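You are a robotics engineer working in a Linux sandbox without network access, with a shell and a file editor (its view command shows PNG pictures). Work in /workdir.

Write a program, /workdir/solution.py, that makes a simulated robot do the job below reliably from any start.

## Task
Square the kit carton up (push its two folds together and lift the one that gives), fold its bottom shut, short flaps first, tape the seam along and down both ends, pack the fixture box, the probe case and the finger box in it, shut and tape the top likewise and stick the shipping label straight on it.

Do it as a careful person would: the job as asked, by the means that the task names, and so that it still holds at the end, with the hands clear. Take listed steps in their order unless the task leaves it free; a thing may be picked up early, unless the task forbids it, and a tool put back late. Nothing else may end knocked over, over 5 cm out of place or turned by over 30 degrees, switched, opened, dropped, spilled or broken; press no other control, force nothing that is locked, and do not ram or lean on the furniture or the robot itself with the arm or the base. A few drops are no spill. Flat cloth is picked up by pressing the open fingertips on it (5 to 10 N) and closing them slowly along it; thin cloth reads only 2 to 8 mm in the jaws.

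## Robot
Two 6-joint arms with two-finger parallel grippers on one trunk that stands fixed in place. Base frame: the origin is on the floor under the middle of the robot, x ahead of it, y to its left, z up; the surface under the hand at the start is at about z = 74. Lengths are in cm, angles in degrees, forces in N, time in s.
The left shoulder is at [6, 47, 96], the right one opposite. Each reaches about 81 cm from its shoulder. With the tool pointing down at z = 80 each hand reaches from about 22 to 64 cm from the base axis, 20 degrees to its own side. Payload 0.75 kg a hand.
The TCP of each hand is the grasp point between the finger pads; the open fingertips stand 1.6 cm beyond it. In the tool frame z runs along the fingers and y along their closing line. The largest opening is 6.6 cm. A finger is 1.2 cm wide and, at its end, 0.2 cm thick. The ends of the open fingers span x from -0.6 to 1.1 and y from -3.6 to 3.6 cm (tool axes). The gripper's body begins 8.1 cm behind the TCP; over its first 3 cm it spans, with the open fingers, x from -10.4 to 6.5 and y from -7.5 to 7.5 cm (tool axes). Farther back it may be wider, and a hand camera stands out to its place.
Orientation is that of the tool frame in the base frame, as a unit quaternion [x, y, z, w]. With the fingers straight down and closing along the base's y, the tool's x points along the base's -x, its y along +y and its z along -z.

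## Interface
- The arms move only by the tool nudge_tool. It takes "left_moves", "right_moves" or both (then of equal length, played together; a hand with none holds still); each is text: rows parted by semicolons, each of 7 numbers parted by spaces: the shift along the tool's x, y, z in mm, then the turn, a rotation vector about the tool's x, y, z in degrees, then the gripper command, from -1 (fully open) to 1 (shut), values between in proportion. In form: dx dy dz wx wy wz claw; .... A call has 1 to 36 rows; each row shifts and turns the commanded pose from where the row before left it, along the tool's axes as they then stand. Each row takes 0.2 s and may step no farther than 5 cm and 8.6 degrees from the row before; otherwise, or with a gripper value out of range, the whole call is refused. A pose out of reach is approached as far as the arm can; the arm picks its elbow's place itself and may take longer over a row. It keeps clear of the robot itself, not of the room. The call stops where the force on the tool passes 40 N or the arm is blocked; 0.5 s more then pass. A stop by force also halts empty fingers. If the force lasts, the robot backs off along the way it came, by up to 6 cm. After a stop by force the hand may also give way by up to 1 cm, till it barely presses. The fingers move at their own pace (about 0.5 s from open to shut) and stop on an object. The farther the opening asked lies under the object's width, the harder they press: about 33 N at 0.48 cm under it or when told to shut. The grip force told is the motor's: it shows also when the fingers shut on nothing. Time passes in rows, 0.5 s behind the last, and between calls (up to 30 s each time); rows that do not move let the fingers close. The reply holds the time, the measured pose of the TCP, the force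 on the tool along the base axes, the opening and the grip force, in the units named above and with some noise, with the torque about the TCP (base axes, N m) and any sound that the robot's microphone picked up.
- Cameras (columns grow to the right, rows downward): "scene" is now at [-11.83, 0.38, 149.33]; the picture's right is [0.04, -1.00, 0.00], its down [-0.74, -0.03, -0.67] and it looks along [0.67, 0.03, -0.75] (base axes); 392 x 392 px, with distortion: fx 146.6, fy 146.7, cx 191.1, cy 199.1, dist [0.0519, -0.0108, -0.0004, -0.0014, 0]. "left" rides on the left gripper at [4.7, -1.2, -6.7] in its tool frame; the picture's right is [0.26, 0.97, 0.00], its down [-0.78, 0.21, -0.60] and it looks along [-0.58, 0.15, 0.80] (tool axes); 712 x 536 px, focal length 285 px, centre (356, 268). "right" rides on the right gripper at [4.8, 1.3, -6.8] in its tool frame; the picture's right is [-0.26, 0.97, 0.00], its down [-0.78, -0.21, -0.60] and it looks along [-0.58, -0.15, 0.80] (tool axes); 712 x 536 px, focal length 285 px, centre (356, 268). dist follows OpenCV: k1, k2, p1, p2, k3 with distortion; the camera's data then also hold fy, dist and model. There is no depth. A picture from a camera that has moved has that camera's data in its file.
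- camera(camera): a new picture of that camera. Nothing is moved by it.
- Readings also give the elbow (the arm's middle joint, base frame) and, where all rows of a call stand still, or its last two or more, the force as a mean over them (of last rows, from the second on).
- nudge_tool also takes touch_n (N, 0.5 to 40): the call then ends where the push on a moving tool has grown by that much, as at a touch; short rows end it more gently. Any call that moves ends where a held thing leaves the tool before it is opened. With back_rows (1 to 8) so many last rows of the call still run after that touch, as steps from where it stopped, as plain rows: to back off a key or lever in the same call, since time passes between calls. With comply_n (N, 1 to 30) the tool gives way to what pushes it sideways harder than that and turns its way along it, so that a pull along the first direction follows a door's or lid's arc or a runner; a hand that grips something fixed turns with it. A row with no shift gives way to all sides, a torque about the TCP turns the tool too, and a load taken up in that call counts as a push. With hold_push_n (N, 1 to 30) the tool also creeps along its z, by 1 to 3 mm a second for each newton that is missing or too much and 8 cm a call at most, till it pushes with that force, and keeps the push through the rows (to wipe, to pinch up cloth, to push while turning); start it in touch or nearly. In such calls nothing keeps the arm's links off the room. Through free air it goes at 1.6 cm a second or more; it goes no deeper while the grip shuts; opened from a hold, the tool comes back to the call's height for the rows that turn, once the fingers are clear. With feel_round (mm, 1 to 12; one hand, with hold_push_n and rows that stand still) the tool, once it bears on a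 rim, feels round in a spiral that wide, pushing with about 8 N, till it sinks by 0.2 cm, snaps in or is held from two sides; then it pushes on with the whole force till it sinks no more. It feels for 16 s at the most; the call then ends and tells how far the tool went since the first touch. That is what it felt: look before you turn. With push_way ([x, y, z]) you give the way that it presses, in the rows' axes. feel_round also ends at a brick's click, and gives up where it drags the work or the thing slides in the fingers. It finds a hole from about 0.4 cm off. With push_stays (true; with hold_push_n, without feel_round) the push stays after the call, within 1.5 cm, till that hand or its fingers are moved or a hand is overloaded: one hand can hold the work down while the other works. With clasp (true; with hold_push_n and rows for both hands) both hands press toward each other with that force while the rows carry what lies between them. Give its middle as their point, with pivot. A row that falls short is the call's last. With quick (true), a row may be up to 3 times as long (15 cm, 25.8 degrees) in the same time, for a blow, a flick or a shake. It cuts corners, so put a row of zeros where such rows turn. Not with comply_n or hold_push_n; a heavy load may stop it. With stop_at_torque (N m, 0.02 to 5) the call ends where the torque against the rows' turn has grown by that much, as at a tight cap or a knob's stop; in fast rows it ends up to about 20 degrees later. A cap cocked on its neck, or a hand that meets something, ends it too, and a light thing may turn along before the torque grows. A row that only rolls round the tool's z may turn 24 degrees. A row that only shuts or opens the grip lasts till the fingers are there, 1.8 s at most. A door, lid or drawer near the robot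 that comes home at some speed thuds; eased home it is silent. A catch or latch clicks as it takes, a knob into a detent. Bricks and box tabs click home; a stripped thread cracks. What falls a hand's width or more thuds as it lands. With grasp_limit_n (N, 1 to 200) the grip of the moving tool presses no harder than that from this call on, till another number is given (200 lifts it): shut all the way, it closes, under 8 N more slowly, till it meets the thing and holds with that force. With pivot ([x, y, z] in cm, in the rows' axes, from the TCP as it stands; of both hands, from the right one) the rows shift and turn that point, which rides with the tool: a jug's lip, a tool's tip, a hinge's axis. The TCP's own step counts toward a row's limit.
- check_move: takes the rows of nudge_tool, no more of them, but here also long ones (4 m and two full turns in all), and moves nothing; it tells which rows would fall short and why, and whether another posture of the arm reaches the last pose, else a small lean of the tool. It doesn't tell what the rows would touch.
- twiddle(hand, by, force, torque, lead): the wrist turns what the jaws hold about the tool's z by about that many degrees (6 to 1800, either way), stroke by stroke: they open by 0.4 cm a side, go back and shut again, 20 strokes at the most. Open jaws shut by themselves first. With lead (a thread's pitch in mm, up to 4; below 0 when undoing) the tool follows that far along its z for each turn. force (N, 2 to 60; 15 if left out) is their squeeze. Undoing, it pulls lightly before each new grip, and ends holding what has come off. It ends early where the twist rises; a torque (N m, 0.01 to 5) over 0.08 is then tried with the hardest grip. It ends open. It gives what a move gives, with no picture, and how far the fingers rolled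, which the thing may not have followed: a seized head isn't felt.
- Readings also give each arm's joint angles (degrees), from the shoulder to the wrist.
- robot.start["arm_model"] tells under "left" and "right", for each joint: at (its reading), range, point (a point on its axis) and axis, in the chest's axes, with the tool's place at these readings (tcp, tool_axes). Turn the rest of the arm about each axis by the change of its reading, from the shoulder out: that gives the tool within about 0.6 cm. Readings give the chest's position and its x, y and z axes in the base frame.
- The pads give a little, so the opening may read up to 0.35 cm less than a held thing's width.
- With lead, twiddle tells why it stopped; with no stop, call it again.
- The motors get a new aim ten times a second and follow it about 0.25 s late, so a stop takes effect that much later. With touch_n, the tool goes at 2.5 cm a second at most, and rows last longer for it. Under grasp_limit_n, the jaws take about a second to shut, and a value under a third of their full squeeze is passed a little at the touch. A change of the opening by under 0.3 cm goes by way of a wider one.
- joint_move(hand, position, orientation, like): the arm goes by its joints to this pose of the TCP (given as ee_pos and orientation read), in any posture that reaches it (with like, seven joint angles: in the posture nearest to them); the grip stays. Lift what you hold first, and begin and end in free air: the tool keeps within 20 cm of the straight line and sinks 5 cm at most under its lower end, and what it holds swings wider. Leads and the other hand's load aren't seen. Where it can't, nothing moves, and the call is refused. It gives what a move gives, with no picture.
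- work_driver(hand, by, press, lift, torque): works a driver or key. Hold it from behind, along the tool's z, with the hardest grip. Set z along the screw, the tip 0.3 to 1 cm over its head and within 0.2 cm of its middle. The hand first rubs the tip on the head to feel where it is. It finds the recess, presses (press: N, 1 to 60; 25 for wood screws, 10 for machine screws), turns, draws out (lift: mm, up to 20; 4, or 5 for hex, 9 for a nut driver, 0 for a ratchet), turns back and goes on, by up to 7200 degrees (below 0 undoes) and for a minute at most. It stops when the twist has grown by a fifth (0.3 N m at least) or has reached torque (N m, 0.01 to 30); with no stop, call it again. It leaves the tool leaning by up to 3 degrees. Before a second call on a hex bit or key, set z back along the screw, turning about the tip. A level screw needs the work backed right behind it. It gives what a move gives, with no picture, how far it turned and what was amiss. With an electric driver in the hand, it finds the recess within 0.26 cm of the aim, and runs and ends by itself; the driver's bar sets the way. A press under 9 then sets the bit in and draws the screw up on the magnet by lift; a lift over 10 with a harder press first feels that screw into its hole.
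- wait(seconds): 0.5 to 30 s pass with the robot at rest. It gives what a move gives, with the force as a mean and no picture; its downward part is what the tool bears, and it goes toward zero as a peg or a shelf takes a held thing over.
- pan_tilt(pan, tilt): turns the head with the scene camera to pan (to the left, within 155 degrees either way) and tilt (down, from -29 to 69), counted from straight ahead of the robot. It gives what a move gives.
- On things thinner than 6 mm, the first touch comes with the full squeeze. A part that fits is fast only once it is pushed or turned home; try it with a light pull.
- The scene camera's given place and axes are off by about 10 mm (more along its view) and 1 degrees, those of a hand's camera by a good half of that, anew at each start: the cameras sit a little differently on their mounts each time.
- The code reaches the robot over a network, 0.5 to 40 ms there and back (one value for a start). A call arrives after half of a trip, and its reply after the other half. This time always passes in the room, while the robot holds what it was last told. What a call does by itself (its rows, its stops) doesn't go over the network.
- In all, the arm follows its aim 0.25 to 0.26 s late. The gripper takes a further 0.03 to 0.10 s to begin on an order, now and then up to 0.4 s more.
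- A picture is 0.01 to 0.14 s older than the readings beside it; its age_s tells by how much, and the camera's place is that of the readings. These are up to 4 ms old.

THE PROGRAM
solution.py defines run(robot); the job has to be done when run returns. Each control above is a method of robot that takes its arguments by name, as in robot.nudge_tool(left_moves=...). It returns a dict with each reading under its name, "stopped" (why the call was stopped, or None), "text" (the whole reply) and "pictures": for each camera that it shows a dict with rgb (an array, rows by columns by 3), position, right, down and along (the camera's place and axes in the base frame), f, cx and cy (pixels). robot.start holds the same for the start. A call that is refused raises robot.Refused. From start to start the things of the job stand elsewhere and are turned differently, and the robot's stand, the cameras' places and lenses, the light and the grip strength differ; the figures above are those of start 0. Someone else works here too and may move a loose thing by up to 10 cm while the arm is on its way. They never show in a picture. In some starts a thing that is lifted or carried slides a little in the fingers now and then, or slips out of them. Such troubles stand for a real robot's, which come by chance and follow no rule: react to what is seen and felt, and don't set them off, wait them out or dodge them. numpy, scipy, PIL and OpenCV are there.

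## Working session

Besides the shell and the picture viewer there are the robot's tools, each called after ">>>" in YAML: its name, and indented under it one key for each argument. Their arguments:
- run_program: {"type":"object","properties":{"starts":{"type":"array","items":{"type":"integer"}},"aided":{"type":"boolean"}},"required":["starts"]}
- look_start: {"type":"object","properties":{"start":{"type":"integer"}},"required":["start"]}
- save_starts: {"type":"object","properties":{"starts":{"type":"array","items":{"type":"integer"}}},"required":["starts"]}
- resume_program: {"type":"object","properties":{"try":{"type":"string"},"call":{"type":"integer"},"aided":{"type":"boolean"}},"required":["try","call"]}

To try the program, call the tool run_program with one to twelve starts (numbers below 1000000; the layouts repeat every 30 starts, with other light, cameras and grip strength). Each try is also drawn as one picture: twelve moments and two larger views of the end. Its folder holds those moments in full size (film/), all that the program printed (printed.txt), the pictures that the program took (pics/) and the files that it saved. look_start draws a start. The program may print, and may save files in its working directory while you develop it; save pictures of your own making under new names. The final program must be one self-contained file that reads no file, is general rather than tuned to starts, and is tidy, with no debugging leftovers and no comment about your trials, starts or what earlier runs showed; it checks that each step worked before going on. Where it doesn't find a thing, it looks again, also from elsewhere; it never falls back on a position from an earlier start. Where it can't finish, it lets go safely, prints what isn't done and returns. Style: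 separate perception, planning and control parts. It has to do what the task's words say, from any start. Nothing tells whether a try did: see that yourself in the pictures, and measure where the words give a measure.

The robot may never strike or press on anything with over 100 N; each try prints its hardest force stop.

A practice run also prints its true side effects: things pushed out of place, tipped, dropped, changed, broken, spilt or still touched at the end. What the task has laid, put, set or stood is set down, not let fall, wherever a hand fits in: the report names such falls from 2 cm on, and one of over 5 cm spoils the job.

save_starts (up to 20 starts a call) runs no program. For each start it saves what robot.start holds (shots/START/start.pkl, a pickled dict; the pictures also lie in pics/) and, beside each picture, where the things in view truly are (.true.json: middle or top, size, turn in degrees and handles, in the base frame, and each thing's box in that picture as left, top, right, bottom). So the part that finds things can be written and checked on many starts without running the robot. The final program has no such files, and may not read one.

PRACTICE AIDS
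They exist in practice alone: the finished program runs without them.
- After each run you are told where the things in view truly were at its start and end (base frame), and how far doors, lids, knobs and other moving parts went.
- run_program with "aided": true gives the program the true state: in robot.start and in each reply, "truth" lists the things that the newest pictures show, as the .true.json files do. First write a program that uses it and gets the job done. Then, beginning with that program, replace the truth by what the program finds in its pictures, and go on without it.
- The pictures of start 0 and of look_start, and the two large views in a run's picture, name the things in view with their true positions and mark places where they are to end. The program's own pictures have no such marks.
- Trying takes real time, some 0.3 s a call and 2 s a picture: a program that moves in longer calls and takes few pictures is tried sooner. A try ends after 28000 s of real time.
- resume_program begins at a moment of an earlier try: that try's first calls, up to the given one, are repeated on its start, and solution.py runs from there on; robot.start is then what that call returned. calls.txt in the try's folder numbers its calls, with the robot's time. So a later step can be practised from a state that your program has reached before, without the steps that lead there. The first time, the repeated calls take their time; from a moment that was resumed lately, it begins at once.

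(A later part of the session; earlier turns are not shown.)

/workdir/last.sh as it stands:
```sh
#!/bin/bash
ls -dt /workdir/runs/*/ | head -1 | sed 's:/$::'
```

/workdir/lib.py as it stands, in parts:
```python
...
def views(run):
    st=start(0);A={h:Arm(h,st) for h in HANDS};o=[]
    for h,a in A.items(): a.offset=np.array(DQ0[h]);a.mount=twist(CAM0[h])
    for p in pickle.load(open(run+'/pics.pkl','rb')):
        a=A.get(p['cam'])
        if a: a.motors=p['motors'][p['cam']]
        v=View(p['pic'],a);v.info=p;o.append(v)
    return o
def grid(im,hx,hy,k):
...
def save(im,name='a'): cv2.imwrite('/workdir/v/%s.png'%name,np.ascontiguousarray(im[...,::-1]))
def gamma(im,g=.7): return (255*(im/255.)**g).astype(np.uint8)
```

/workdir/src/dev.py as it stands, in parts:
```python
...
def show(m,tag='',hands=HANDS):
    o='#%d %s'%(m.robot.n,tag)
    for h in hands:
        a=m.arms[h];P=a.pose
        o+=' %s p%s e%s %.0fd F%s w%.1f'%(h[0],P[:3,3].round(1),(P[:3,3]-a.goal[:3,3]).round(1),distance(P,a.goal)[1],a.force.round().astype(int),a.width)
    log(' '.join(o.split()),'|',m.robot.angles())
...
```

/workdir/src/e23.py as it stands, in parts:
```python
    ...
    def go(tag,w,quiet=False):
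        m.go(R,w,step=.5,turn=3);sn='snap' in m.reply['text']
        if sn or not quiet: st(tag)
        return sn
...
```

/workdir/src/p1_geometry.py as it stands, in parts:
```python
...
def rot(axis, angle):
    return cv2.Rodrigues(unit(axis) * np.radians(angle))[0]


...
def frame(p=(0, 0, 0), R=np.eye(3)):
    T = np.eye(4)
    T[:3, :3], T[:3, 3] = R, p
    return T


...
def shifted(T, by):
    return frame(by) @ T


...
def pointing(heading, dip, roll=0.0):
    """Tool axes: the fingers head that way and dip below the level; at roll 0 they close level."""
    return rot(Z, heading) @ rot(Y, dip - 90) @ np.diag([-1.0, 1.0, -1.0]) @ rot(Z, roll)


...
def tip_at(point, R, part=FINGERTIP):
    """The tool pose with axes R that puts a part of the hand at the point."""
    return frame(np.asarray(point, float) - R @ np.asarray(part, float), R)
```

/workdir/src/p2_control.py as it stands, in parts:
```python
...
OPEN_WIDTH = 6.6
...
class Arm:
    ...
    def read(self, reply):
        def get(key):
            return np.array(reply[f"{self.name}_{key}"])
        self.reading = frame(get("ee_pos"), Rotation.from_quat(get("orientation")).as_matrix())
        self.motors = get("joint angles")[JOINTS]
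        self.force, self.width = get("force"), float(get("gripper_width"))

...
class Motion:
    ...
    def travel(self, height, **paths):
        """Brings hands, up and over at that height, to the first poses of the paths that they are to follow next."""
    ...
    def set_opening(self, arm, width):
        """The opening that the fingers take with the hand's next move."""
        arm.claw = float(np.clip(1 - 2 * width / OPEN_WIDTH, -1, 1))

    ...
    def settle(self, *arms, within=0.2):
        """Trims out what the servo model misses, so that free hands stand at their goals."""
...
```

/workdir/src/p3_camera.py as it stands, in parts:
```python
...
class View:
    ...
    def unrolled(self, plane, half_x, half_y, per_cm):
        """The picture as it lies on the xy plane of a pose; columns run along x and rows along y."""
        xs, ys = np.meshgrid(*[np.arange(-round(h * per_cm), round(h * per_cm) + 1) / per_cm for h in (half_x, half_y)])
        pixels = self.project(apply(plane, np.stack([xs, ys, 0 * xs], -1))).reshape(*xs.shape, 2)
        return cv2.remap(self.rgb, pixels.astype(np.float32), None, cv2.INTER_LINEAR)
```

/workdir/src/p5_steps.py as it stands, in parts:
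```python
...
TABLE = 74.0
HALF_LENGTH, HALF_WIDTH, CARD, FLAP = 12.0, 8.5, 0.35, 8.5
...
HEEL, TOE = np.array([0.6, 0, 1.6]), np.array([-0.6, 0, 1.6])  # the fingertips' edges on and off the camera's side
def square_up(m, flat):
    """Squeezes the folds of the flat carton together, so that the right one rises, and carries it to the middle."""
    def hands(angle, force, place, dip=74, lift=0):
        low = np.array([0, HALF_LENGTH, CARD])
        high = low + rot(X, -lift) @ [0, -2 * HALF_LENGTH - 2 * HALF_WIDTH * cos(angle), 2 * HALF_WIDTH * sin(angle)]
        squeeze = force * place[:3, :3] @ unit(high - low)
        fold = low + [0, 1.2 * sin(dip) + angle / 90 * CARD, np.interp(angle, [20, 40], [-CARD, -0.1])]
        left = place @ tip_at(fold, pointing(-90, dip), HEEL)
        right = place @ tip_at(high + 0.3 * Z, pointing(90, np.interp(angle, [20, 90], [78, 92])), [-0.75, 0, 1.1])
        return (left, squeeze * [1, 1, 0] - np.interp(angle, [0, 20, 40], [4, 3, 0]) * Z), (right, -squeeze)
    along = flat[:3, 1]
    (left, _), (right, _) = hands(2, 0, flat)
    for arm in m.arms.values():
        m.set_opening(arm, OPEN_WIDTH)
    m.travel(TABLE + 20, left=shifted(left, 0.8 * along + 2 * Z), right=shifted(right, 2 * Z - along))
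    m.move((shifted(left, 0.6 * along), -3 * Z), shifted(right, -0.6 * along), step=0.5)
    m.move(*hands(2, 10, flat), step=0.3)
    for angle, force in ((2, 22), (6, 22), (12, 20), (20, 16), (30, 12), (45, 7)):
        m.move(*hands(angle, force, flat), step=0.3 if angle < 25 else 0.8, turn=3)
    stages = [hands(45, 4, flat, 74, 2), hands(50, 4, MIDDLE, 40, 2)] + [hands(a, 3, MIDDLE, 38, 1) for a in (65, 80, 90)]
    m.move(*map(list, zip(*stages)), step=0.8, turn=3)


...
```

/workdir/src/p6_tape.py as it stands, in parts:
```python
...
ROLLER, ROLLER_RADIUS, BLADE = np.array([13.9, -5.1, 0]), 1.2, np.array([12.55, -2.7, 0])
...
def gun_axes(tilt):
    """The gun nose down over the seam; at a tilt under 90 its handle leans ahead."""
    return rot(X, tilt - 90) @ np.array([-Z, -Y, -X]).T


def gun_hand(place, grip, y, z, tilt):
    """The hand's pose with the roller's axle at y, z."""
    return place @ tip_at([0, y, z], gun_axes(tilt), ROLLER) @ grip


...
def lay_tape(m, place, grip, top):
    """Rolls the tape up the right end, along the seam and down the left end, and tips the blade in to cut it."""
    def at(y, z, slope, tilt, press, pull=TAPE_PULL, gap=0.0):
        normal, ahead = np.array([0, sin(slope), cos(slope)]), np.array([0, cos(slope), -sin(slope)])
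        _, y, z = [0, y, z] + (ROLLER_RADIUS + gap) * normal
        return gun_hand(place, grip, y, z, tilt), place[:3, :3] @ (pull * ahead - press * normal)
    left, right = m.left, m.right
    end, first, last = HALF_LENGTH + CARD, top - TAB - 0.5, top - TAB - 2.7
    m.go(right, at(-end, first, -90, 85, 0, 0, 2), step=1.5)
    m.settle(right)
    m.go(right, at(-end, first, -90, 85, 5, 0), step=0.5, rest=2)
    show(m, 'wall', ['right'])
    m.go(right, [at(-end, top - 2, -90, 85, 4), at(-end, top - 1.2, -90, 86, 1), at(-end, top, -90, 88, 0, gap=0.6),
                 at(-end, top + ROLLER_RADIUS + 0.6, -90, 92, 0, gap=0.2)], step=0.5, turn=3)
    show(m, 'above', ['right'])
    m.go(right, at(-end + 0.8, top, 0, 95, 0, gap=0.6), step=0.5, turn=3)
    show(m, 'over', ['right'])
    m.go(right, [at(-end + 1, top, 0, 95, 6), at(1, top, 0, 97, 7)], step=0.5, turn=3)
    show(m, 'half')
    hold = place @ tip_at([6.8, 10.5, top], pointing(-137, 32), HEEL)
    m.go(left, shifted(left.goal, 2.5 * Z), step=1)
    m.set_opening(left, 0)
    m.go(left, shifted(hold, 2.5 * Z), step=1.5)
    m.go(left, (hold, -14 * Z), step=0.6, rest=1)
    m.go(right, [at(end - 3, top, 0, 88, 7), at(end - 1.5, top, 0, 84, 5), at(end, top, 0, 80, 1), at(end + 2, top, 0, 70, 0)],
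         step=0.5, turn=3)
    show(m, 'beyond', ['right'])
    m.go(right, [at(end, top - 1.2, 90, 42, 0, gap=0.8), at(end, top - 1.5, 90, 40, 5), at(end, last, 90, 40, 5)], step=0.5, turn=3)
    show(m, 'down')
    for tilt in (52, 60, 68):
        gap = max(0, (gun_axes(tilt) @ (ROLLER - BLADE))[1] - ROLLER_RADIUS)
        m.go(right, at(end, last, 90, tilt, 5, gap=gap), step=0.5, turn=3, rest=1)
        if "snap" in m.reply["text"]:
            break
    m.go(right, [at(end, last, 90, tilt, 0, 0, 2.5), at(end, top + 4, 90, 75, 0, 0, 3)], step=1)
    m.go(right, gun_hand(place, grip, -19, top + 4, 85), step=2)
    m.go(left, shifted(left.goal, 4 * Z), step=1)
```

```bash
cd /workdir && cat src/dev.py mk.sh res.sh py.sh dry.py; cat src/e23.py; cat src/e20.py; cat src/e18.py; cat src/e11.py
```

```text
import pickle,base64,sys
np.set_printoptions(precision=2, suppress=True, linewidth=200)
LOG=open('log.txt','w')
def log(*a): print(*a,file=LOG,flush=True)
class Spy:
    """wraps the robot: counts calls, keeps truth"""
    def __init__(s,robot,n=0): s.robot=robot;s.start=robot.start;s.n=n;s.truth=robot.start.get('truth',[]);s.Refused=robot.Refused;s.pics=[];s.servo=[];s.m=None;s.verbose=True
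    def __getattr__(s,name):
        def f(**a):
            r=getattr(s.robot,name)(**a);s.n+=1;s.truth=r.get('truth',s.truth)
            if name=='camera':
                s.pics.append(dict(n=s.n,cam=a['camera'],pic=r['pictures'][a['camera']],truth=s.truth,pose={h:x.pose for h,x in s.m.arms.items()},reading={h:x.reading for h,x in s.m.arms.items()},motors={h:x.motors for h,x in s.m.arms.items()}))
            if name=='nudge_tool' and not r['stopped']: s.servo+=[(h,x.sent,r[h+'_ee_pos'],r[h+'_orientation'],r[h+'_joint angles'],r[h+'_force'],r[h+'_torque'],x.push,x.load.copy()) for h,x in s.m.arms.items() if h+'_moves' in a]
            for l in r['text'].split('\n'):
                k=l.split(':')[0]
                if not (k.startswith(('left_','right_','chest','head','truth','taken','stops so')) or k=='t' or 'joints allow' in k): log('   #%d !'%s.n,l[:200])
            return r
        return f
    def T(s,name):
        for t in s.truth:
            if t['name']==name: return t
    def angles(s):
        o=[]
        for t in sorted(s.truth,key=lambda t:t['name']):
            if 'now' in t and (abs(t['now'])>.5) and t['name'][11:] not in ('back wall','right wall'): o.append('%s=%.1f'%(''.join(w[0] for w in t['name'].split()[2:] if w!='flap'),t['now']))
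        for n in ('kit carton','red tape gun'):
            c=s.T(n)
            if c and (n!='red tape gun' or s.verbose=='gun'): o.append('%s%s y%.0f t%.0f'%(n[4],c['centre'],c['yaw'],c['tilt']))
        return ' '.join(o)
def show(m,tag='',hands=HANDS):
    o='#%d %s'%(m.robot.n,tag)
    for h in hands:
        a=m.arms[h];P=a.pose
        o+=' %s p%s e%s %.0fd F%s w%.1f'%(h[0],P[:3,3].round(1),(P[:3,3]-a.goal[:3,3]).round(1),distance(P,a.goal)[1],a.force.round().astype(int),a.width)
    log(' '.join(o.split()),'|',m.robot.angles())
def pics(m,*cams):
    for c in cams: m.picture(c)
def checkpoint(m,name,**extra):
    pickle.dump(dict(n=m.robot.n,arms={h:a.__dict__ for h,a in m.arms.items()},extra=extra),open('ck_%s.pkl'%name,'wb'));log('CHECKPOINT',name,m.robot.n)
def begin(robot):
    spy=Spy(robot);ARM_START=dict(robot.start,arm_model=ARM_MODEL)
    if STATE:
        st=pickle.loads(base64.b64decode(STATE));spy.n=st['n'];m=Motion.__new__(Motion);m.robot=spy;m.arms={};m.reply=robot.start
        for h in HANDS: m.arms[h]=Arm(h,ARM_START);m.arms[h].__dict__.update(st['arms'][h]);m.arms[h].read(robot.start)
        m.left,m.right=m.arms['left'],m.arms['right'];m.extra=st['extra']
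    else:
        m=Motion(spy)
        for h,a in m.arms.items(): a.offset=np.array(DQ0[h]);a.mount=twist(CAM0[h]);m.jump(a,a.angles)
    spy.m=m
    return m
def finish(m): pickle.dump(m.robot.servo,open('servo.pkl','wb'));pickle.dump(m.robot.pics,open('pics.pkl','wb'))
DQ0=dict(right=[-1.67,0.03,-0.07,3.68,1.2,0.72],left=[0,0.89,-1.31,-0.74,2.22,-0.14])
CAM0=dict(right=[0.08,0.02,-0.12,0.2,0.53,0.62],left=[-0.39,0.36,-1.55,-0.11,0.26,0.12])
def look(m,arm,target,heading,dip,dist,ray=(0,-.35,1),roll=0):
    TC=frame([4.75,-1.25*arm.side,-6.75],Rotation.from_matrix(np.array([[.26*arm.side,.97,0],[-.78,.21*arm.side,-.6],[-.58,.15*arm.side,.8]]).T).as_matrix())
    R=pointing(heading,dip,roll);d=R@TC[:3,:3]@unit(ray)
    return frame(np.asarray(target)-d*dist-R@TC[:3,3],R)
def qs(m): log('     q',m.left.angles.round(),m.right.angles.round())
ARM_MODEL={'left': {'at': [35.4, 6.08, 0.0, 98.85, 0.0, 76.32, 35.24], 'range': [[-175.0, 175.0], [-104.0, 70.0], [0.0, 0.0], [2.0, 178.0], [-175.0, 175.0], [-105.0, 126.0], [-175.0, 175.0]], 'point': [[6.0, 47.0, -4.8], [6.0, 47.0, 0.0], [6.0, 47.0, 0.0], [13.42, 41.73, 29.2], [29.17, 30.53, 24.05], [37.05, 24.94, 21.47], [36.86, 25.07, 11.0]], 'axis': [[0.0, 0.0, -1.0], [0.5793, 0.8151, 0.0], [0.0, 0.0, 0.0], [0.5793, 0.8151, 0.0], [-0.7876, 0.5597, 0.2577], [0.5793, 0.8151, -0.0001], [0.0178, -0.0126, 0.9998]], 'slides': [False, False, False, False, False, False, False], 'tcp': [36.7, 25.19, 1.5], 'tool_axes': [[-0.9999, 0.0019, 0.0171], [0.0021, 0.9999, 0.0125], [-0.017, 0.0126, -0.9998]]}, 'right': {'at': [53.34, 23.82, 0.0, 73.41, 0.01, 84.13, 53.1], 'range': [[-175.0, 175.0], [-104.0, 70.0], [0.0, 0.0], [2.0, 178.0], [-175.0, 175.0], [-105.0, 126.0], [-175.0, 175.0]], 'point': [[6.0, -47.0, -4.81], [6.0, -47.0, 0.0], [6.0, -47.0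, 0.0], [16.49, -32.91, 25.04], [28.33, -16.99, 22.52], [34.25, -9.03, 21.26], [34.1, -9.23, 10.79]], 'axis': [[0.0, 0.0, 1.0], [-0.8022, 0.597, 0.0], [0.0, 0.0, 0.0], [-0.8022, 0.597, 0.0], [0.5923, 0.7959, -0.1259], [-0.8022, 0.597, 0.0002], [-0.0144, -0.019, -0.9997]], 'slides': [False, False, False, False, False, False, False], 'tcp': [33.97, -9.41, 1.29], 'tool_axes': [[-0.9999, -0.0034, 0.0137], [-0.0036, 0.9998, -0.019], [-0.0136, -0.019, -0.9997]]}}

def hand_points(width=6.6):
    P=[]
    for s in (-1,1):
        for z,x0,x1,t in ((1.6,-.6,.6,.2),(-1,-1.5,1.4,.9),(-3.5,-2.4,2.1,1.6),(-6,-3.3,2.8,2.3),(-8,-3,3,2.3)):
            P+=[[x,s*(width/2+y),z] for x in (x0,x1) for y in (0,t)]
    box=lambda xs,ys,zs:[[x,y,z] for x in xs for y in ys for z in zs]
    P+=box((-3,3),(-7.5,-3.7,0,3.7,7.5),(-11,-8))+box((-10.4,-6),(-2.2,2.2),(-13.5,-9))+box((4,6.5),(-1.5,1.5),(-9.5,-7))+box((-3,3),(-3,3),(-14,-17,-20,-23))
    return np.array(P,float)
def arm_points(a,q,width=6.6):
    T,p,_=a.chain(q);L=np.array([p[i]+(p[j]-p[i])*s for i,j in ((1,2),(2,4)) for s in np.linspace(0,1,11)])
    Hp=hand_points(width)
    if a.load[0]>3: Hp=np.r_[Hp,apply(inv(GUN_GRIP),[[x,y,z] for x,y in ((15,-6),(15,-3),(11,-6),(7,-5.5),(3,-4.6),(8.7,1),(3.3,6.2),(-2,1)) for z in (-2.9,2.9)]+[[x,y,z] for x in (-15.3,-12,-9,-6) for y in (-2.7,-.6) for z in (-1.5,1.5)])]
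    return np.r_[apply(T,Hp),L],np.r_[np.zeros(len(Hp)),np.full(len(L),3.5)]
def audit(m,trace):
    """trace: list of (qL,wL,qR,wR) per row"""
    o=[];tr=trace
    for k,a in enumerate((m.left,m.right)):
        Q=np.array([t[2*k] for t in tr])
        if abs(Q-Q[0]).max()<1e-6: continue
        mg=[a.margin(q) for q in Q];i=int(np.argmin(mg));st=abs(np.diff(Q,axis=0)).max()
        if mg[i]<12 or st>16: o.append('%s margin %.0f at %s step %.0f'%(a.name,mg[i],Q[i].round(),st))
        z=min((arm_points(a,t[2*k],t[2*k+1])[0][20*2:20*2+52,2]).min() for t in tr)
        if z<75: o.append('%s body z %.1f'%(a.name,z))
    dm=99
    for t in tr:
        (P,r),(Q,s)=arm_points(m.left,t[0],t[1]),arm_points(m.right,t[2],t[3]);dm=min(dm,(np.linalg.norm(P[:,None]-Q,axis=2)-r[:,None]-s).min())
    if dm<4: o.append('arms %.1f apart'%dm)
    if o: log('   AUDIT #%d'%(m.robot.n+1),'; '.join(o))
_row=Arm.row
def _rowspy(a,goal,push):
    if not hasattr(a,'tr') or not a.tr: a.tr=[a.goal_angles]
    r=_row(a,goal,push);a.tr.append(a.goal_angles);return r
Arm.row=_rowspy
_call=Motion.call
def _callspy(m,control,**k):
    if control=='nudge_tool':
        T=[getattr(a,'tr',None) or [a.goal_angles] for a in (m.left,m.right)];w=[(1-a.claw)*3.3 for a in (m.left,m.right)]
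        audit(m,[(T[0][min(i,len(T[0])-1)],w[0],T[1][min(i,len(T[1])-1)],w[1]) for i in range(max(map(len,T)))])
        m.left.tr=m.right.tr=None
    return _call(m,control,**k)
Motion.call=_callspy
def true_place(m,dry=None):
    """frame on the table under the carton's middle, y along the seam"""
    if type(m.robot.robot).__name__=="Fake": return dry if dry is not None else TAPING_PLACE
    T=lambda n:m.robot.T('kit carton'+n)
    m.picture('scene')
    f,b,l,r=T(''),T(' back wall'),T(' left wall'),T(' right wall')
    c=(np.array(f['centre'])+b['centre'])/2 if f and b else (np.array(l['centre'])+r['centre'])/2
    ax=[np.array(t['axis']) for t in m.robot.truth if t['name'].startswith(('kit carton front','kit carton back')) and 'flap' in t['name']][0]
    ax=ax*np.sign(ax[1])
    return frame([c[0],c[1],74],rot(Z,heading_of(ax)-90))

def true_gun(m):
    m.picture('scene');t=m.robot.T('red tape gun') or dict(centre=[51.6,-42.4,76.9],yaw=26,tilt=0);return frame(t['centre'],rot(Z,t['yaw']))
def true_grip(m):
    if type(m.robot.robot).__name__=="Fake": return GUN_GRIP
    m.picture('scene');t=m.robot.T('red tape gun');G=m.right.pose@inv(GUN_GRIP)
    d=t['tilt']-np.degrees(np.arccos(G[2,2]));G=G@about(GUN_GRIP[:3,3],Y,d)
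    e=apply(inv(G),t['centre']);log('   in hand: pivot %.1f'%d,'shift',e,'yaw',t['yaw'])
    return inv(G@frame(e))@m.right.pose
#!/bin/bash
# mk.sh exp.py [checkpoint.pkl]
cd /workdir
if [ -n "$2" ]; then ST="STATE='$(base64 -w0 $2)'"; else ST="STATE=None"; fi
(cat src/p[0-9]*.py src/dev.py; echo "$ST"; cat $1) > solution.py
python3 -m py_compile solution.py
#!/bin/bash
# see log only
cd /workdir; R=$(./last.sh); echo $R; cat $R/log.txt | cut -c1-${1:-200} | uniq; tail -n 5 $R/printed.txt
#!/bin/bash
cd /workdir; PYTHONPATH=$PYTHONPATH:/workdir exec python3 "$@"
# dry run of solution.py with an ideal robot (start given), prints log
import sys,os,pickle,json,glob,numpy as np
n=int(sys.argv[1]) if len(sys.argv)>1 else 0
os.makedirs('/tmp/dry',exist_ok=True);os.chdir('/tmp/dry')
g={};exec(compile(open('/workdir/solution.py').read(),'solution.py','exec'),g)
st=pickle.load(open('/workdir/shots/%d/start.pkl'%n,'rb'));D={}
for f in glob.glob('/workdir/shots/%d/pics/*.true.json'%n):
    d=json.load(open(f));D.update({t['name']:t for t in (d if isinstance(d,list) else d['things'])})
st['truth']=list(D.values())
M=[]
class Fake:
    Refused=RuntimeError;start=st
    def __getattr__(s,name):
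        def f(**k):
            r=dict(st,text='',stopped=None)
            m=sys._getframe(1).f_locals['s'].m
            if m and name!='joint_move':
                for h,a in m.arms.items():
                    q=a.goal_angles-a.offset;T=a.forward(q)
                    r[h+'_ee_pos']=T[:3,3];r[h+'_orientation']=g['Rotation'].from_matrix(T[:3,:3]).as_quat();r[h+'_joint angles']=np.insert(q,2,0);r[h+'_gripper_width']=(1-a.claw)*3.3
            return r
        return f
g['run'](Fake());print(''.join(l.split('|')[0].rstrip()[:170]+'\n' for l in open('log.txt') if l.startswith(('   AUDIT','     q')) or len(sys.argv)>2))
def run(robot):
    m=begin(robot);L,R=m.left,m.right;m.robot.verbose='gun'
    P,grip,G=[m.extra[k] for k in ('P','grip','G')];top=FLAP+2*LONG_HINGE+CARD;end=12.35
    def at(y, z, slope, tilt, press, pull=TAPE_PULL, gap=0.0,x=0):
        normal, ahead = np.array([0, sin(slope), cos(slope)]), np.array([0, cos(slope), -sin(slope)])
        _, y, z = [0, y, z] + (ROLLER_RADIUS + gap) * normal
        return gun_hand(P@frame([x,0,0]), grip, y, z, tilt), P[:3, :3] @ (pull * ahead - press * normal)
    def st(tag):
        g=inv(P)@R.pose@inv(grip);log('#%d'%m.robot.n,tag,'roller',(apply(g,ROLLER)-[0,end,top]).round(1),'tau %.0f'%(heading_of(-g[1:3,0])),'F',(P[:3,:3].T@R.force).round(),'w',R.width,m.robot.angles().split('t[')[-1])
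    def go(tag,w,quiet=False):
        m.go(R,w,step=.5,turn=3);sn='snap' in m.reply['text']
        if sn or not quiet: st(tag)
        return sn
    m.go(R,[at(end - 1.5, top, 0, 84, 5), at(end, top, 0, 80, 1), at(end + 2, top, 0, 70, 0),at(end, top - 1.2, 90, 42, 0, gap=0.8)],step=.5,turn=3)
    m.go(R,at(end, top - 1.5, 90, 34, 8),step=.5,rest=3);st('stuck')
    go('laid',at(end,top-4.6,90,36,8))
    for t in (42,46,50,54,58,62,66):
        if go(str(t),at(end,top-4.3,90,t,8,0,max(0,(gun_axes(t) @ (ROLLER - BLADE))[1] - ROLLER_RADIUS))): break
    m.go(R,at(end,top-4.3,90,55,0,0,3),step=1);pics(m,'left')
    m.go(R,at(end,top+4,90,75,0,0,3),step=1)
    for y in (12,9,6,3,0,-3,-6): go('back %d'%y,at(y,top,0,90,0,0,3),True)
    m.go(R,at(-10,top,0,95,0,0,1));go('E1 lay',[at(-10,top,0,95,7),at(-7,top,0,95,7)])
    go('hop4',[at(-7,top,0,95,0,0,.7),at(-2.5,top,0,95,0,0,.7)]);go('press',[at(-2.5,top,0,95,7),at(0,top,0,95,7)])
    for k in range(1,15):
        if go('E2 up %d'%k,at(0,top,0,90,0,0,k),True): break
    m.go(L,shifted(L.goal,[0,4,8]));pics(m,'left')
    finish(m)
def run(robot):
    m=begin(robot);L,R=m.left,m.right;m.robot.verbose='gun'
    P,grip,G=[m.extra[k] for k in ('P','grip','G')];H=FLAP+2*LONG_HINGE+CARD
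    lay_tape(m,P,grip,H);show(m,'taped');return_gun(m,G,grip);pics(m,'scene');show(m,'back');m.robot.verbose=0
    checkpoint(m,'x',G=G)
    m.travel(104,right=look(m,R,apply(P,[0,-12,17]),80,60,24),left=look(m,L,apply(P,[0,12,17]),-60,60,24));pics(m,"left","right")
    P=true_place(m,P)
    quarter_turn(m,P,13.6,8.85,MIDDLE);show(m,'turn2');pics(m,'scene')
    Q=frame([38,0,74])
    quarter_turn(m,MIDDLE,8.85,5.45,Q);show(m,'turn3');pics(m,'scene')
    checkpoint(m,'y',G=G)
    finish(m)
def run(robot):
    m=begin(robot);L,R=m.left,m.right
    m.move(shifted(L.goal,[0,5,0]),shifted(R.goal,[0,-5,0]))
    fold_short_flaps(m,true_place(m,MIDDLE),FLAP+LONG_HINGE+SHORT_HINGE,-2.5);show(m,'short')
    fold_long_flaps(m,true_place(m),FLAP+2*LONG_HINGE);show(m,'long');checkpoint(m,'o')
    m.robot.verbose='gun'
    P=true_place(m,frame([42,-8,74],rot(Z,20)));H=FLAP+2*LONG_HINGE+CARD;log(P[:2,3],heading_of(P[:3,0]))
    G=true_gun(m);tip=tipping_path(R,G);m.set_opening(R,4)
    m.travel(102,right=[shifted(tip[0],6*Z),tip[0]])
    m.go(R,tip[0],step=1);m.settle(R);m.grip(R,0)
    R.load=np.r_[GUN_WEIGHT,apply(inv(GUN_GRIP),GUN_MASS_CENTRE)];R.contact=apply(inv(GUN_GRIP),ROLLER)
    m.go(R,tip[1:],step=1.5,turn=4);show(m,'tipped',['right'])
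    m.go(R,R.raised(R.goal,100),step=2,turn=3);show(m,'raised',['right'])
    q=min(R.postures(gun_hand(P,GUN_GRIP,-19,H+2,85)),key=lambda q:q[3])
    path=R.swing_to(q)
    for p in path[::4]:
        g=p@inv(GUN_GRIP);log('   ',apply(g,[[15,-5,0],[-15,-2,0],[3,6,0]]).round().tolist(),g[2,2].round(2))
    m.go(R,path,step=2,turn=5);m.settle(R);show(m,'up',['right']);qs(m)
    grip=true_grip(m);pics(m,'left')
    checkpoint(m,'t',grip=grip,P=P,G=G)
    first,rest=tape_path(P,grip,H)
    m.go(R,first[0],step=1.5);m.settle(R);show(m,'ready',['right'])
    for i,w in enumerate(first[1:]): m.go(R,w,step=.5,turn=3);show(m,'f%d'%i,['right'])
    pics(m,'left','scene')
    checkpoint(m,'u',grip=grip,P=P,G=G)
    finish(m)
def run(robot):
    m=begin(robot);L,R=m.left,m.right
    t=m.robot.T('kit carton')
    square_up(m,frame([*t['centre'][:2],74],rot(Z,t['yaw']+90)));show(m,'square')
    lock_square(m);show(m,'lock');qs(m)
    P=true_place(m);checkpoint(m,'f')
    quarter_turn(m,P,8.85,13.6,MIDDLE);show(m,'turned');qs(m)
    log(true_place(m)[:3]);pics(m,'left','right');checkpoint(m,'g')
    finish(m)
```

```bash
cd /workdir && cat runs/044_start0/log.txt | cut -c1-260 | tail -30; echo; cat runs/043_start0/log.txt | cut -c1-260 | tail -14; ls runs/044_start0 runs/044_start0/film runs/044_start0/pics; cat runs/044_start0/calls.txt | tail -32 | cut -c1-160; cat lib.py
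```

```text
#88 wall r p[ 47.6 -22.2 105.9] e[0. 0.1 0.1] 0d F[-2 -8 -3] w2.2 | bb=90.3 fb=90.3 lb=92.4 lw=87.7 rb=92.4 c[34.1, -10.4, 87.6] y-70 t90 t[48.4, -24.1, 102.0] y-75 t89
   #89 ! heard: rip
#89 above r p[ 48.4 -24.5 113.1] e[0. 0.1 0.3] 1d F[ 0 1 -9] w2.2 | bb=90.3 fb=90.3 lb=92.4 lw=87.7 rb=92.4 c[34.1, -10.4, 87.6] y-70 t90 t[49.1, -25.9, 108.9] y110 t90
#90 over r p[ 47.9 -23.2 112.6] e[-0.1 0.2 0.1] 0d F[-4 -4 -4] w2.2 | bb=90.3 fb=90.3 lb=92.4 lw=87.7 rb=92.4 c[34.1, -10.4, 87.6] y-70 t90 t[48.5, -24.4, 108.3] y114 t90
   #91 ! heard: rip, rip, rip, rip
#91 half l p[39. 1.3 94.5] e[ 0.2 0.8 -0.1] 1d F[ 0 5 25] w6.6 r p[ 44. -12.1 111.6] e[ 0.1 0.1 -0.1] 1d F[-2 -5 3] w2.2 | bb=90.4 fb=90.3 ft=0.7 lb=92.4 lw=87.7 rb=92.4 c[34.1, -10.5, 87.6] y-70 t90 t[44.4, -13.2, 107.4] y116 t89
   AUDIT #95 arms 3.9 apart
   #95 ! heard: rip, rip, rip, rip, rip
   AUDIT #96 arms 3.9 apart
#96 beyond r p[ 36.4 8.6 113. ] e[-0. 0.1 0.6] 1d F[ -1 -10 -6] w2.2 | bb=90.3 fb=90.3 ft=1.1 lb=92.4 lw=87.7 rb=92.4 c[34.0, -10.5, 87.7] y-70 t90 t[37.3, 5.8, 109.8] y-68 t90
   AUDIT #97 arms 3.1 apart
#97 down l p[45.9 5.5 94.3] e[ 0.1 0.2 -0.1] 1d F[ 0 -1 22] w0.0 r p[34.3 15.5 99.9] e[ 0.6 -0.3 0.3] 1d F[-2 7 -2] w2.2 | bb=90.3 fb=90.3 ft=1.1 lb=92.4 lw=87.7 rb=92.4 c[34.0, -10.5, 87.6] y-70 t90 t[35.5, 11.6, 98.5] y-70 t91
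   AUDIT #98 arms 3.6 apart
   AUDIT #101 arms 3.8 apart
   #102 ! heard: snap
#103 taped l p[45.9 5.7 98. ] e[ 0.1 0.3 -0.4] 1d F[ 0 1 -4] w0.0 r p[ 49.5 -27.7 115.2] e[ 0.1 -0.2 -0.1] 0d F[ 6 4 -4] w2.1 | bb=90.3 fb=90.2 ft=1.0 lb=92.3 lw=87.7 rb=92.4 c[34.1, -10.5, 87.6] y-70 t90 t[50.3, -29.4, 111.1] y-88 t89
#109 back l p[46.1 5.6 98.6] e[0.3 0.3 0.2] 0d F[ 3 -1 0] w0.0 r p[ 48.8 -45.9 85.1] e[ 0.2 -0.3 0.1] 0d F[ 0 1 -5] w4.5 | bb=90.3 fb=90.2 lb=92.3 lw=87.7 rb=92.4 c[34.1, -10.5, 87.6] y-70 t90 t[52.2, -42.4, 76.9] y26 t0
CHECKPOINT x 109
#125 turn2 l p[46.3 10.8 84.1] e[-0.2 -0.2 -0.2] 0d F[ 9 -4 -4] w6.6 r p[ 46.3 -23. 84.2] e[-0.1 -0. -0.1] 1d F[ 8 2 -4] w6.6 | bb=90.2 fb=90.2 ft=0.6 lb=91.2 lw=87.7 rb=91.3 c[37.7, -6.3, 87.6] y-87 t90
#133 turn3 l p[39.4 16.9 80.7] e[-0.1 -0.1 -0.2] 0d F[ 6 -2 -5] w6.6 r p[ 39.4 -17.1 80.8] e[-0. -0.1 -0.1] 0d F[ 5 3 -4] w6.6 | fb=90.2 ft=1.4 lb=91.1 lt=1.4 lw=87.7 rb=91.3 rt=1.5 c[32.9, -0.2, 87.6] y-89 t90
CHECKPOINT y 134

#96 down l p[45.8 5.4 94.3] e[ 0.1 0.1 -0.1] 1d F[ 0 -1 22] w0.0 r p[ 35.3 15.1 102.1] e[ 1.6 -0.8 2.5] 5d F[0 4 8] w2.6 | bb=90.3 fb=90.0 lb=92.4 lw=87.7 rb=92.4 c[27.1, 7.8, 87.6] y-64 t90 t[37.3, 10.2, 102.2] y-63 t96
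   AUDIT #97 arms 3.6 apart
   #97 ! heard: snap
   AUDIT #98 arms 3.6 apart
#100 taped l p[46.1 5.7 97.9] e[ 0.3 0.4 -0.5] 1d F[ 0 0 -4] w0.0 r p[ 49.7 -27.6 115.2] e[ 0.2 -0.1 -0.1] 0d F[ 5 5 -4] w2.2 | bb=90.3 bt=1.4 fb=89.9 lb=92.3 lw=87.7 rb=92.4 c[27.3, 8.0, 87.6] y-64 t90 t[51.1, -29.3, 109.4] y-12 t96
#106 back l p[46.1 5.7 98.7] e[0.3 0.3 0.3] 1d F[ 5 -3 -1] w0.0 r p[ 48.9 -45.8 85. ] e[ 0.3 -0.2 -0. ] 0d F[ 0 0 -3] w4.5 | bb=90.3 bt=1.4 fb=89.9 lb=92.3 lw=87.7 rb=92.4 c[27.3, 8.0, 87.6] y-64 t90 t[54.2, -41.6, 76.9] y28 t0
CHECKPOINT x 106
   AUDIT #109 left margin 13 at [  46.  -13.  136.  103.   13. -110.] step 17
   AUDIT #114 left margin 13 at [  46.  -12.  137.  107.   13. -114.] step 21
   AUDIT #118 left margin 8 at [ 56.  -2. 170.  19. -56. -54.] step 16
   AUDIT #123 left margin 8 at [ 56.  -2. 170.  19. -56. -54.] step 1
#125 turn2 l p[46.2 11.4 83.7] e[-0.3 0.4 -0.6] 1d F[ 8 -4 -4] w6.6 r p[ 46.4 -23.1 84.1] e[-0.1 -0.1 -0.2] 1d F[ 8 1 -4] w6.6 | bb=90.2 fb=90.0 ft=-1.3 lb=90.3 lt=0.8 lw=87.8 rb=90.3 c[44.9, -5.8, 91.5] y-89 t180
#134 turn3 l p[39.3 17.3 80.6] e[-0.2 0.3 -0.3] 1d F[ 5 -3 -5] w6.6 r p[ 39.4 -17.1 80.8] e[-0.1 -0.1 -0.1] 0d F[ 6 3 -4] w6.6 | bb=89.6 fb=89.6 ft=-1.2 lb=89.7 lt=0.8 lw=88.0 rb=89.7 c[46.7, 0.4, 79.3] y-90 t90
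CHECKPOINT y 135
runs/044_start0:
calls.txt
ck_x.pkl
ck_y.pkl
film
film.png
log.txt
pics
pics.pkl
printed.txt
servo.pkl
solution.py

runs/044_start0/film:
00_165s.png
01_180s.png
02_193s.png
03_203s.png
04_217s.png
05_234s.png
06_245s.png
07_264s.png
08_267s.png
09_284s.png
10_287s.png
11_287s.png

runs/044_start0/pics:
111_left.json
111_left.png
139_scene.json
139_scene.png
144_left.json
144_left.png
145_right.json
145_right.png
146_scene.json
146_scene.png
157_scene.json
157_scene.png
166_scene.json
166_scene.png
103 218.6 s nudge_tool
104 226.3 s nudge_tool
105 228.7 s nudge_tool
106 234.4 s nudge_tool
107 235.8 s nudge_tool
108 237.5 s nudge_tool
109 237.5 s camera
110 239.5 s nudge_tool
111 242.9 s nudge_tool
112 243.6 s nudge_tool
113 244.6 s nudge_tool
114 244.6 s camera
115 244.6 s camera
116 244.7 s camera
117 245.8 s nudge_tool
118 247.9 s joint_move
119 251.6 s joint_move
120 252.4 s nudge_tool
121 254.1 s nudge_tool
122 255.1 s nudge_tool
123 257.2 s nudge_tool
124 264.0 s nudge_tool
125 266.8 s nudge_tool
126 266.8 s camera
127 268.2 s nudge_tool
128 272.6 s nudge_tool
129 274.4 s nudge_tool
130 275.3 s nudge_tool
131 277.4 s nudge_tool
132 284.3 s nudge_tool
133 287.1 s nudge_tool
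134 287.1 s camera
import glob,pickle
for f in sorted(glob.glob('/workdir/src/p[0-9]*.py')): exec(compile(open(f).read(),f,'exec'),globals())
np.set_printoptions(precision=2,suppress=True,linewidth=200)
DQ0=dict(right=[-1.67,0.03,-0.07,3.68,1.2,0.72],left=[0,0.89,-1.31,-0.74,2.22,-0.14])
CAM0=dict(right=[0.08,0.02,-0.12,0.2,0.53,0.62],left=[-0.39,0.36,-1.55,-0.11,0.26,0.12])
def start(n=0): return pickle.load(open('/workdir/shots/%d/start.pkl'%n,'rb'))
def last(): 
    import os;return max(glob.glob('/workdir/runs/*/'),key=os.path.getmtime).rstrip('/')
def views(run):
    st=start(0);A={h:Arm(h,st) for h in HANDS};o=[]
    for h,a in A.items(): a.offset=np.array(DQ0[h]);a.mount=twist(CAM0[h])
    for p in pickle.load(open(run+'/pics.pkl','rb')):
        a=A.get(p['cam'])
        if a: a.motors=p['motors'][p['cam']]
        v=View(p['pic'],a);v.info=p;o.append(v)
    return o
def grid(im,hx,hy,k):
    im=im[::-1].copy()
    for x in range(-int(hx),int(hx)+1):
        c=int(round((x+hx)*k));im[::4,c]=(0,255,255) if x%5==0 else (0,110,110)
        if x%5==0: cv2.putText(im,str(x),(c+2,12),0,.45,(255,255,0),1)
    for y in range(-int(hy),int(hy)+1):
        r=int(round((hy-y)*k));im[r,::4]=(0,255,255) if y%5==0 else (0,110,110)
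        if y%5==0: cv2.putText(im,str(y),(2,r-2),0,.45,(255,255,0),1)
    return im
def save(im,name='a'): cv2.imwrite('/workdir/v/%s.png'%name,np.ascontiguousarray(im[...,::-1]))
def gamma(im,g=.7): return (255*(im/255.)**g).astype(np.uint8)
```

```bash
cd /workdir && python3 - <<'E'
import re
s=open('src/p6_tape.py').read()
a=s.index("    left, right = m.left, m.right\n    end, first, last")
s=s[:a]+'''    left, right = m.left, m.right
    end, first, last = HALF_LENGTH + CARD, top - 6.5, top - 4.6
    m.go(right, at(-end, first, -90, 85, 0, 0, 2), step=1.5)
    m.settle(right)
    m.go(right, at(-end, first, -90, 85, 8, 0), step=0.5, rest=3)
    show(m, 'wall', ['right'])
    m.go(right, [at(-end, top - 2, -90, 85, 7), at(-end, top - 1.2, -90, 86, 1), at(-end, top, -90, 88, 0, gap=0.6),
                 at(-end, top + ROLLER_RADIUS + 0.6, -90, 92, 0, gap=0.2)], step=0.5, turn=3)
    show(m, 'above', ['right'])
    m.go(right, at(-end + 0.8, top, 0, 95, 0, gap=0.6), step=0.5, turn=3)
    show(m, 'over', ['right'])
    m.go(right, [at(-end + 1, top, 0, 95, 7), at(1, top, 0, 97, 8)], step=0.5, turn=3)
    show(m, 'half')
    hold = place @ tip_at([6.8, 10.5, top], pointing(-137, 32), HEEL)
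    m.go(left, shifted(left.goal, 2.5 * Z), step=1)
    m.set_opening(left, 0)
    m.go(left, shifted(hold, 2.5 * Z), step=1.5)
    m.go(left, (hold, -14 * Z), step=0.6, rest=1)
    m.go(right, [at(end - 3, top, 0, 88, 8), at(end - 1.5, top, 0, 84, 6), at(end, top, 0, 80, 1), at(end + 2, top, 0, 70, 0)],
         step=0.5, turn=3)
    show(m, 'beyond', ['right'])
    m.go(right, [at(end, top - 1.2, 90, 42, 0, gap=0.8), at(end, top - 1.5, 90, 34, 8)], step=0.5, turn=3, rest=3)
    m.go(right, at(end, last, 90, 36, 8), step=0.5, turn=3)
    show(m, 'down')
    for tilt in range(42, 67, 4):
        gap = max(0, (gun_axes(tilt) @ (ROLLER - BLADE))[1] - ROLLER_RADIUS)
        m.go(right, at(end, last + 0.3, 90, tilt, 8, 0, gap), step=0.5, turn=3, rest=1)
        if "snap" in m.reply["text"]:
            break
    m.go(right, [at(end, last, 90, tilt, 0, 0, 2.5), at(end, top + 4, 90, 75, 0, 0, 3)], step=1)
    m.go(right, gun_hand(place, grip, -19, top + 4, 85), step=2)
    m.go(left, shifted(left.goal, 4 * Z), step=1)
'''
open('src/p6_tape.py','w').write(s)
s=open('src/p5_steps.py').read()
s=s.replace('''    for arm in m.arms.values():
        m.set_opening(arm, OPEN_WIDTH)
    m.travel(TABLE + below + 12''','''    m.set_opening(m.left, 0)
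    m.set_opening(m.right, OPEN_WIDTH)
    m.travel(TABLE + below + 12''')
open('src/p5_steps.py','w').write(s)
E
./mk.sh src/e20.py runs/041_start0/ck_t.pkl && python3 dry.py 0 | tail -20; grep CHECK runs/041_start0/log.txt
```

```text
   AUDIT #95 arms 3.9 apart
   AUDIT #96 arms 3.9 apart
   AUDIT #97 arms 2.1 apart
   AUDIT #98 arms 2.1 apart
   AUDIT #99 arms 3.1 apart
   AUDIT #100 arms 3.6 apart
   AUDIT #105 arms 4.0 apart
   AUDIT #106 arms 3.7 apart

CHECKPOINT o 68
CHECKPOINT t 86
CHECKPOINT u 97
```

>>> resume_program:
  try: "041_start0"
  call: 86
  aided: true

```text
start 0: the program ran to its end; ended at 287 s after 49 calls; force stops 0; side effects: none; picture: runs/050_start0/film.png
truly, at the start (base frame, cm): kit carton middle [48.0, 3.5, 74.2], turned -90.0 degrees; fixture box middle [37.5, 27.2, 76.2], turned -162.0 degrees; kit carton inside top [43.5, 3.5, 82.8], turned -90.0 degrees; probe case middle [48.6, 27.9, 75.4], turned -80.0 degrees; finger box middle [35.8, -29.9, 75.7], turned -81.0 degrees; shipping label middle [60.7, 31.7, 81.5], turned -107.0 degrees; kit carton back bottom flap middle [38.6, -13.5, 75.2], turned to 0.0 degrees (shut 90.0, open 0.0); kit carton back wall middle [48.0, -13.5, 75.2], turned to 178.0 degrees (shut 90.0, open 0.0); kit carton front bottom flap middle [38.6, 3.5, 74.2], turned to 0.0 degrees (shut 90.0, open 0.0); kit carton left bottom flap middle [39.0, 7.0, 74.9], turned to 0.0 degrees (shut 90.0, open 0.0); kit carton left wall middle [48.0, 7.0, 74.9], turned to 2.0 degrees (shut 90.0, open 0.0); kit carton back top flap middle [57.4, -13.5, 75.2], turned to 0.0 degrees (shut 90.0, open 0.0); label feeder middle [63.2, 30.9, 77.7], turned -107.0 degrees; kit carton left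 top flap middle [57.0, 7.0, 74.9], turned to 0.0 degrees (shut 90.0, open 0.0); kit carton front top flap middle [57.4, 3.5, 74.2], turned to 0.0 degrees (shut 90.0, open 0.0); red tape gun middle [51.6, -42.4, 76.9], turned 26.0 degrees
truly, at the end (base frame, cm): kit carton middle [46.2, 0.2, 79.2], turned -91.0 degrees; fixture box middle [37.5, 27.2, 76.2], turned -162.0 degrees; kit carton inside top [37.5, 0.3, 74.8], turned -91.0 degrees; probe case middle [48.6, 27.9, 75.4], turned -80.0 degrees; finger box middle [35.8, -29.9, 75.7], turned -81.0 degrees; shipping label middle [60.7, 31.7, 81.5], turned -107.0 degrees; kit carton left wall middle [37.7, 12.2, 79.2], turned to 87.7 degrees (shut 90.0, open 0.0); kit carton right wall middle [37.3, -12.2, 79.2], turned to 87.7 degrees (shut 90.0, open 0.0); kit carton left top flap middle [37.7, 12.2, 88.2], turned to 0.0 degrees (shut 90.0, open 0.0); kit carton right top flap middle [37.3, -12.2, 88.2], turned to -0.0 degrees (shut 90.0, open 0.0); kit carton right bottom flap middle [37.2, -7.8, 74.6], turned to 89.9 degrees (shut 90.0, open 0.0); kit carton left bottom flap middle [37.8, 7.9, 74.6], turned to 89.9 degrees (shut 90.0, open 0.0); kit carton front bottom flap middle [41.9, 0.3, 74.2], turned to 90.2 degrees (shut 90.0, open 0.0); kit carton back bottom flap middle [33.2, -0.2, 74.2], turned to 90.2 degrees (shut 90.0, open 0.0); kit carton front top flap middle [46.2, 0.2, 88.6], turned to 0.7 degrees (shut 90.0, open 0.0); kit carton back wall middle [28.8, -0.2, 79.2], turned to 92.3 degrees (shut 90.0, open 0.0)
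truly, parts that move: kit carton back bottom flap turns from 90 (shut) to 0 (open) degrees: 0 at the start, 0 to 90.4 on the way, 90.2 at the end; kit carton back wall turns from 90 (shut) to 0 (open) degrees: 178 at the start, 92.3 to 178 on the way, 92.3 at the end; kit carton front bottom flap turns from 90 (shut) to 0 (open) degrees: 0 at the start, 0 to 90.3 on the way, 90.2 at the end; kit carton left bottom flap turns from 90 (shut) to 0 (open) degrees: 0 at the start, 0 to 92.4 on the way, 89.9 at the end; kit carton left wall turns from 90 (shut) to 0 (open) degrees: 2 at the start, 2 to 87.7 on the way, 87.7 at the end; kit carton back top flap turns from 90 (shut) to 0 (open) degrees: 0 at the start, -1 to 0 on the way, 0 at the end; kit carton left top flap turns from 90 (shut) to 0 (open) degrees: 0 at the start, 0 to 0 on the way, 0 at the end; kit carton front top flap turns from 90 (shut) to 0 (open) degrees: 0 at the start, 0 to 1.4 on the way, 0.7 at the end
```

```bash
cd /workdir && ./res.sh 230 | grep -v AUDIT
```

```text
/workdir/runs/050_start0
#88 wall r p[ 47.3 -21.8 105. ] e[-0.3 0.6 0.2] 1d F[ -2 -10 -3] w2.2 | bb=90.3 fb=90.3 lb=92.4 lw=87.7 rb=92.4 c[34.1, -10.4, 87.6] y-70 t90 t[48.1, -23.8, 101.1] y-74 t89
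   #89 ! heard: rip
#89 above r p[ 48.4 -24.6 113.1] e[0. 0. 0.3] 0d F[-1 2 -9] w2.2 | bb=90.3 fb=90.3 lb=92.4 lw=87.7 rb=92.4 c[34.1, -10.4, 87.6] y-70 t90 t[49.1, -26.0, 108.7] y112 t90
#90 over r p[ 47.9 -23.2 112.6] e[-0.1 0.2 0.1] 0d F[-4 -5 -4] w2.2 | bb=90.3 fb=90.3 lb=92.4 lw=87.7 rb=92.4 c[34.1, -10.4, 87.6] y-70 t90 t[48.4, -24.4, 108.2] y115 t90
   #91 ! heard: rip, rip, rip, rip
#91 half l p[39. 1.3 94.5] e[ 0.2 0.8 -0.1] 1d F[-1 4 26] w6.6 r p[ 44.1 -12.2 111.7] e[ 0.2 -0. -0. ] 0d F[-2 -6 4] w2.2 | bb=90.4 fb=90.3 ft=0.7 lb=92.4 lw=87.7 rb=92.4 c[34.1, -10.5, 87.6] y-70 t90 t[44.5, -13.2, 107.3] y115 t8
   #95 ! heard: rip, rip, rip, rip, rip
#96 beyond r p[ 36.4 8.6 113. ] e[-0. 0.2 0.6] 1d F[ -3 -11 -5] w2.2 | bb=90.3 fb=90.3 ft=1.2 lb=92.4 lw=87.7 rb=92.4 c[34.0, -10.5, 87.7] y-70 t90 t[37.3, 5.9, 109.7] y-68 t90
   #97 ! heard: rip
   #98 ! heard: rip
#98 down l p[45.9 5.5 94.3] e[ 0.1 0.1 -0.1] 1d F[-2 2 21] w0.0 r p[ 34.6 15.9 102. ] e[ 1.2 -0.9 0.1] 2d F[-1 15 -4] w2.3 | bb=90.3 fb=90.3 ft=1.2 lb=92.4 lw=87.7 rb=92.4 c[34.0, -10.5, 87.6] y-70 t90 t[35.8, 11.8, 100.5] y-71 t9
   #100 ! heard: snap
#103 taped l p[45.9 5.7 97.9] e[ 0.1 0.3 -0.4] 1d F[-1 1 -4] w0.0 r p[ 49.5 -27.7 115.2] e[ 0.1 -0.3 -0.1] 0d F[ 5 5 -4] w2.2 | bb=90.3 fb=90.2 ft=1.1 lb=92.3 lw=87.7 rb=92.4 c[34.0, -10.5, 87.6] y-70 t90 t[50.4, -29.5, 110.8] y-6
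#109 back l p[46. 5.7 98.6] e[0.2 0.3 0.2] 0d F[ 2 0 -2] w0.0 r p[ 48.7 -46. 85.2] e[ 0.2 -0.3 0.1] 0d F[-1 1 -4] w4.5 | bb=90.3 fb=90.2 lb=92.3 lw=87.7 rb=92.4 c[34.0, -10.5, 87.6] y-70 t90 t[53.0, -41.9, 76.9] y28 t0
CHECKPOINT x 109
#126 turn2 l p[46.4 11. 84.2] e[-0.1 0. -0.1] 0d F[ 9 -4 -4] w0.0 r p[ 46.4 -23.1 84.2] e[-0.1 -0. -0.1] 0d F[ 8 2 -4] w6.6 | bb=90.3 fb=90.2 ft=0.7 lb=92.3 lw=87.7 rb=92.4 c[44.9, -5.8, 91.5] y-89 t180
#134 turn3 l p[39.5 17. 81. ] e[0. 0. 0.] 0d F[ 6 -3 -5] w0.0 r p[ 39.2 -17. 80.7] e[-0.2 0. -0.2] 0d F[ 5 3 -4] w6.6 | bb=90.2 fb=90.2 ft=0.7 lb=89.9 lw=87.7 rb=89.9 c[46.2, 0.2, 79.2] y-91 t90
CHECKPOINT y 135
```

```bash
cd /workdir && cat > /tmp/t.py <<'E'
from lib import *
V=views('runs/050_start0');print([(v.info['n'],v.info['cam']) for v in V])
P=frame([42.4,-7.55,74],rot(Z,20));ims=[]
for v in V:
    if v.info['cam']=='left': s=1
    elif v.info['cam']=='right': s=-1
    else: continue
    pl=P@frame([0,s*12.35,19-6],np.array([[1,0,0],[0,0,1],[0,-1,0]]).T)
    ims.append(grid(gamma(v.unrolled(pl,11,8,22)),11,8,22))
    pl=P@frame([0,0,19],rot(Z,90))
    ims.append(grid(gamma(v.unrolled(pl,14,10,17.6)),14,10,17.6))
h=min(i.shape[0] for i in ims);ims=[i[:h] for i in ims]
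save(np.vstack([np.hstack(ims[:2]),np.hstack(ims[2:])]))
E
./py.sh /tmp/t.py
```

```text
[(109, 'scene'), (114, 'left'), (115, 'right'), (116, 'scene'), (127, 'scene'), (135, 'scene')]Traceback (most recent call last):
  File "/tmp/t.py", line 11, in <module>
    ims.append(grid(gamma(v.unrolled(pl,14,10,17.6)),14,10,17.6))
               ~~~~^^^^^^^^^^^^^^^^^^^^^^^^^^^^^^^^^^^^^^^^^^^^^
  File "/workdir/lib.py", line 20, in grid
    c=int(round((x+hx)*k));im[::4,c]=(0,255,255) if x%5==0 else (0,110,110)
                           ~~^^^^^^^
IndexError: index 493 is out of bounds for axis 1 with size 493
```

View /workdir/v/a.png

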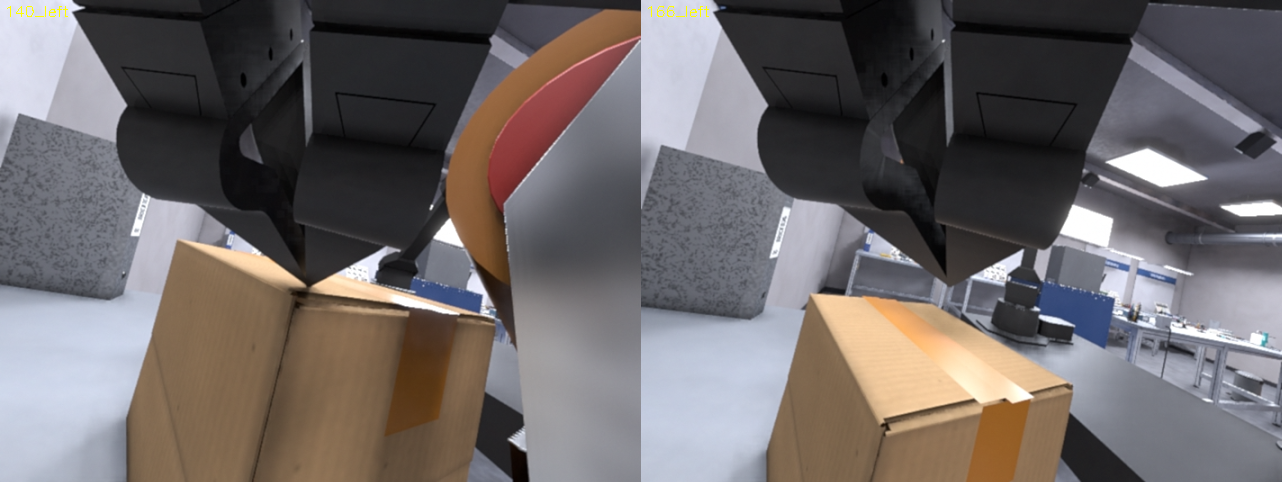

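```bash
cd /workdir && sed -i 's/17\.6/18/g' /tmp/t.py && sed -i 's/ims=\[i\[:h\] for i in ims\]/ims=[i[:h] for i in ims]/' /tmp/t.py && ./py.sh /tmp/t.py
```

```text
[(109, 'scene'), (114, 'left'), (115, 'right'), (116, 'scene'), (127, 'scene'), (135, 'scene')]
```

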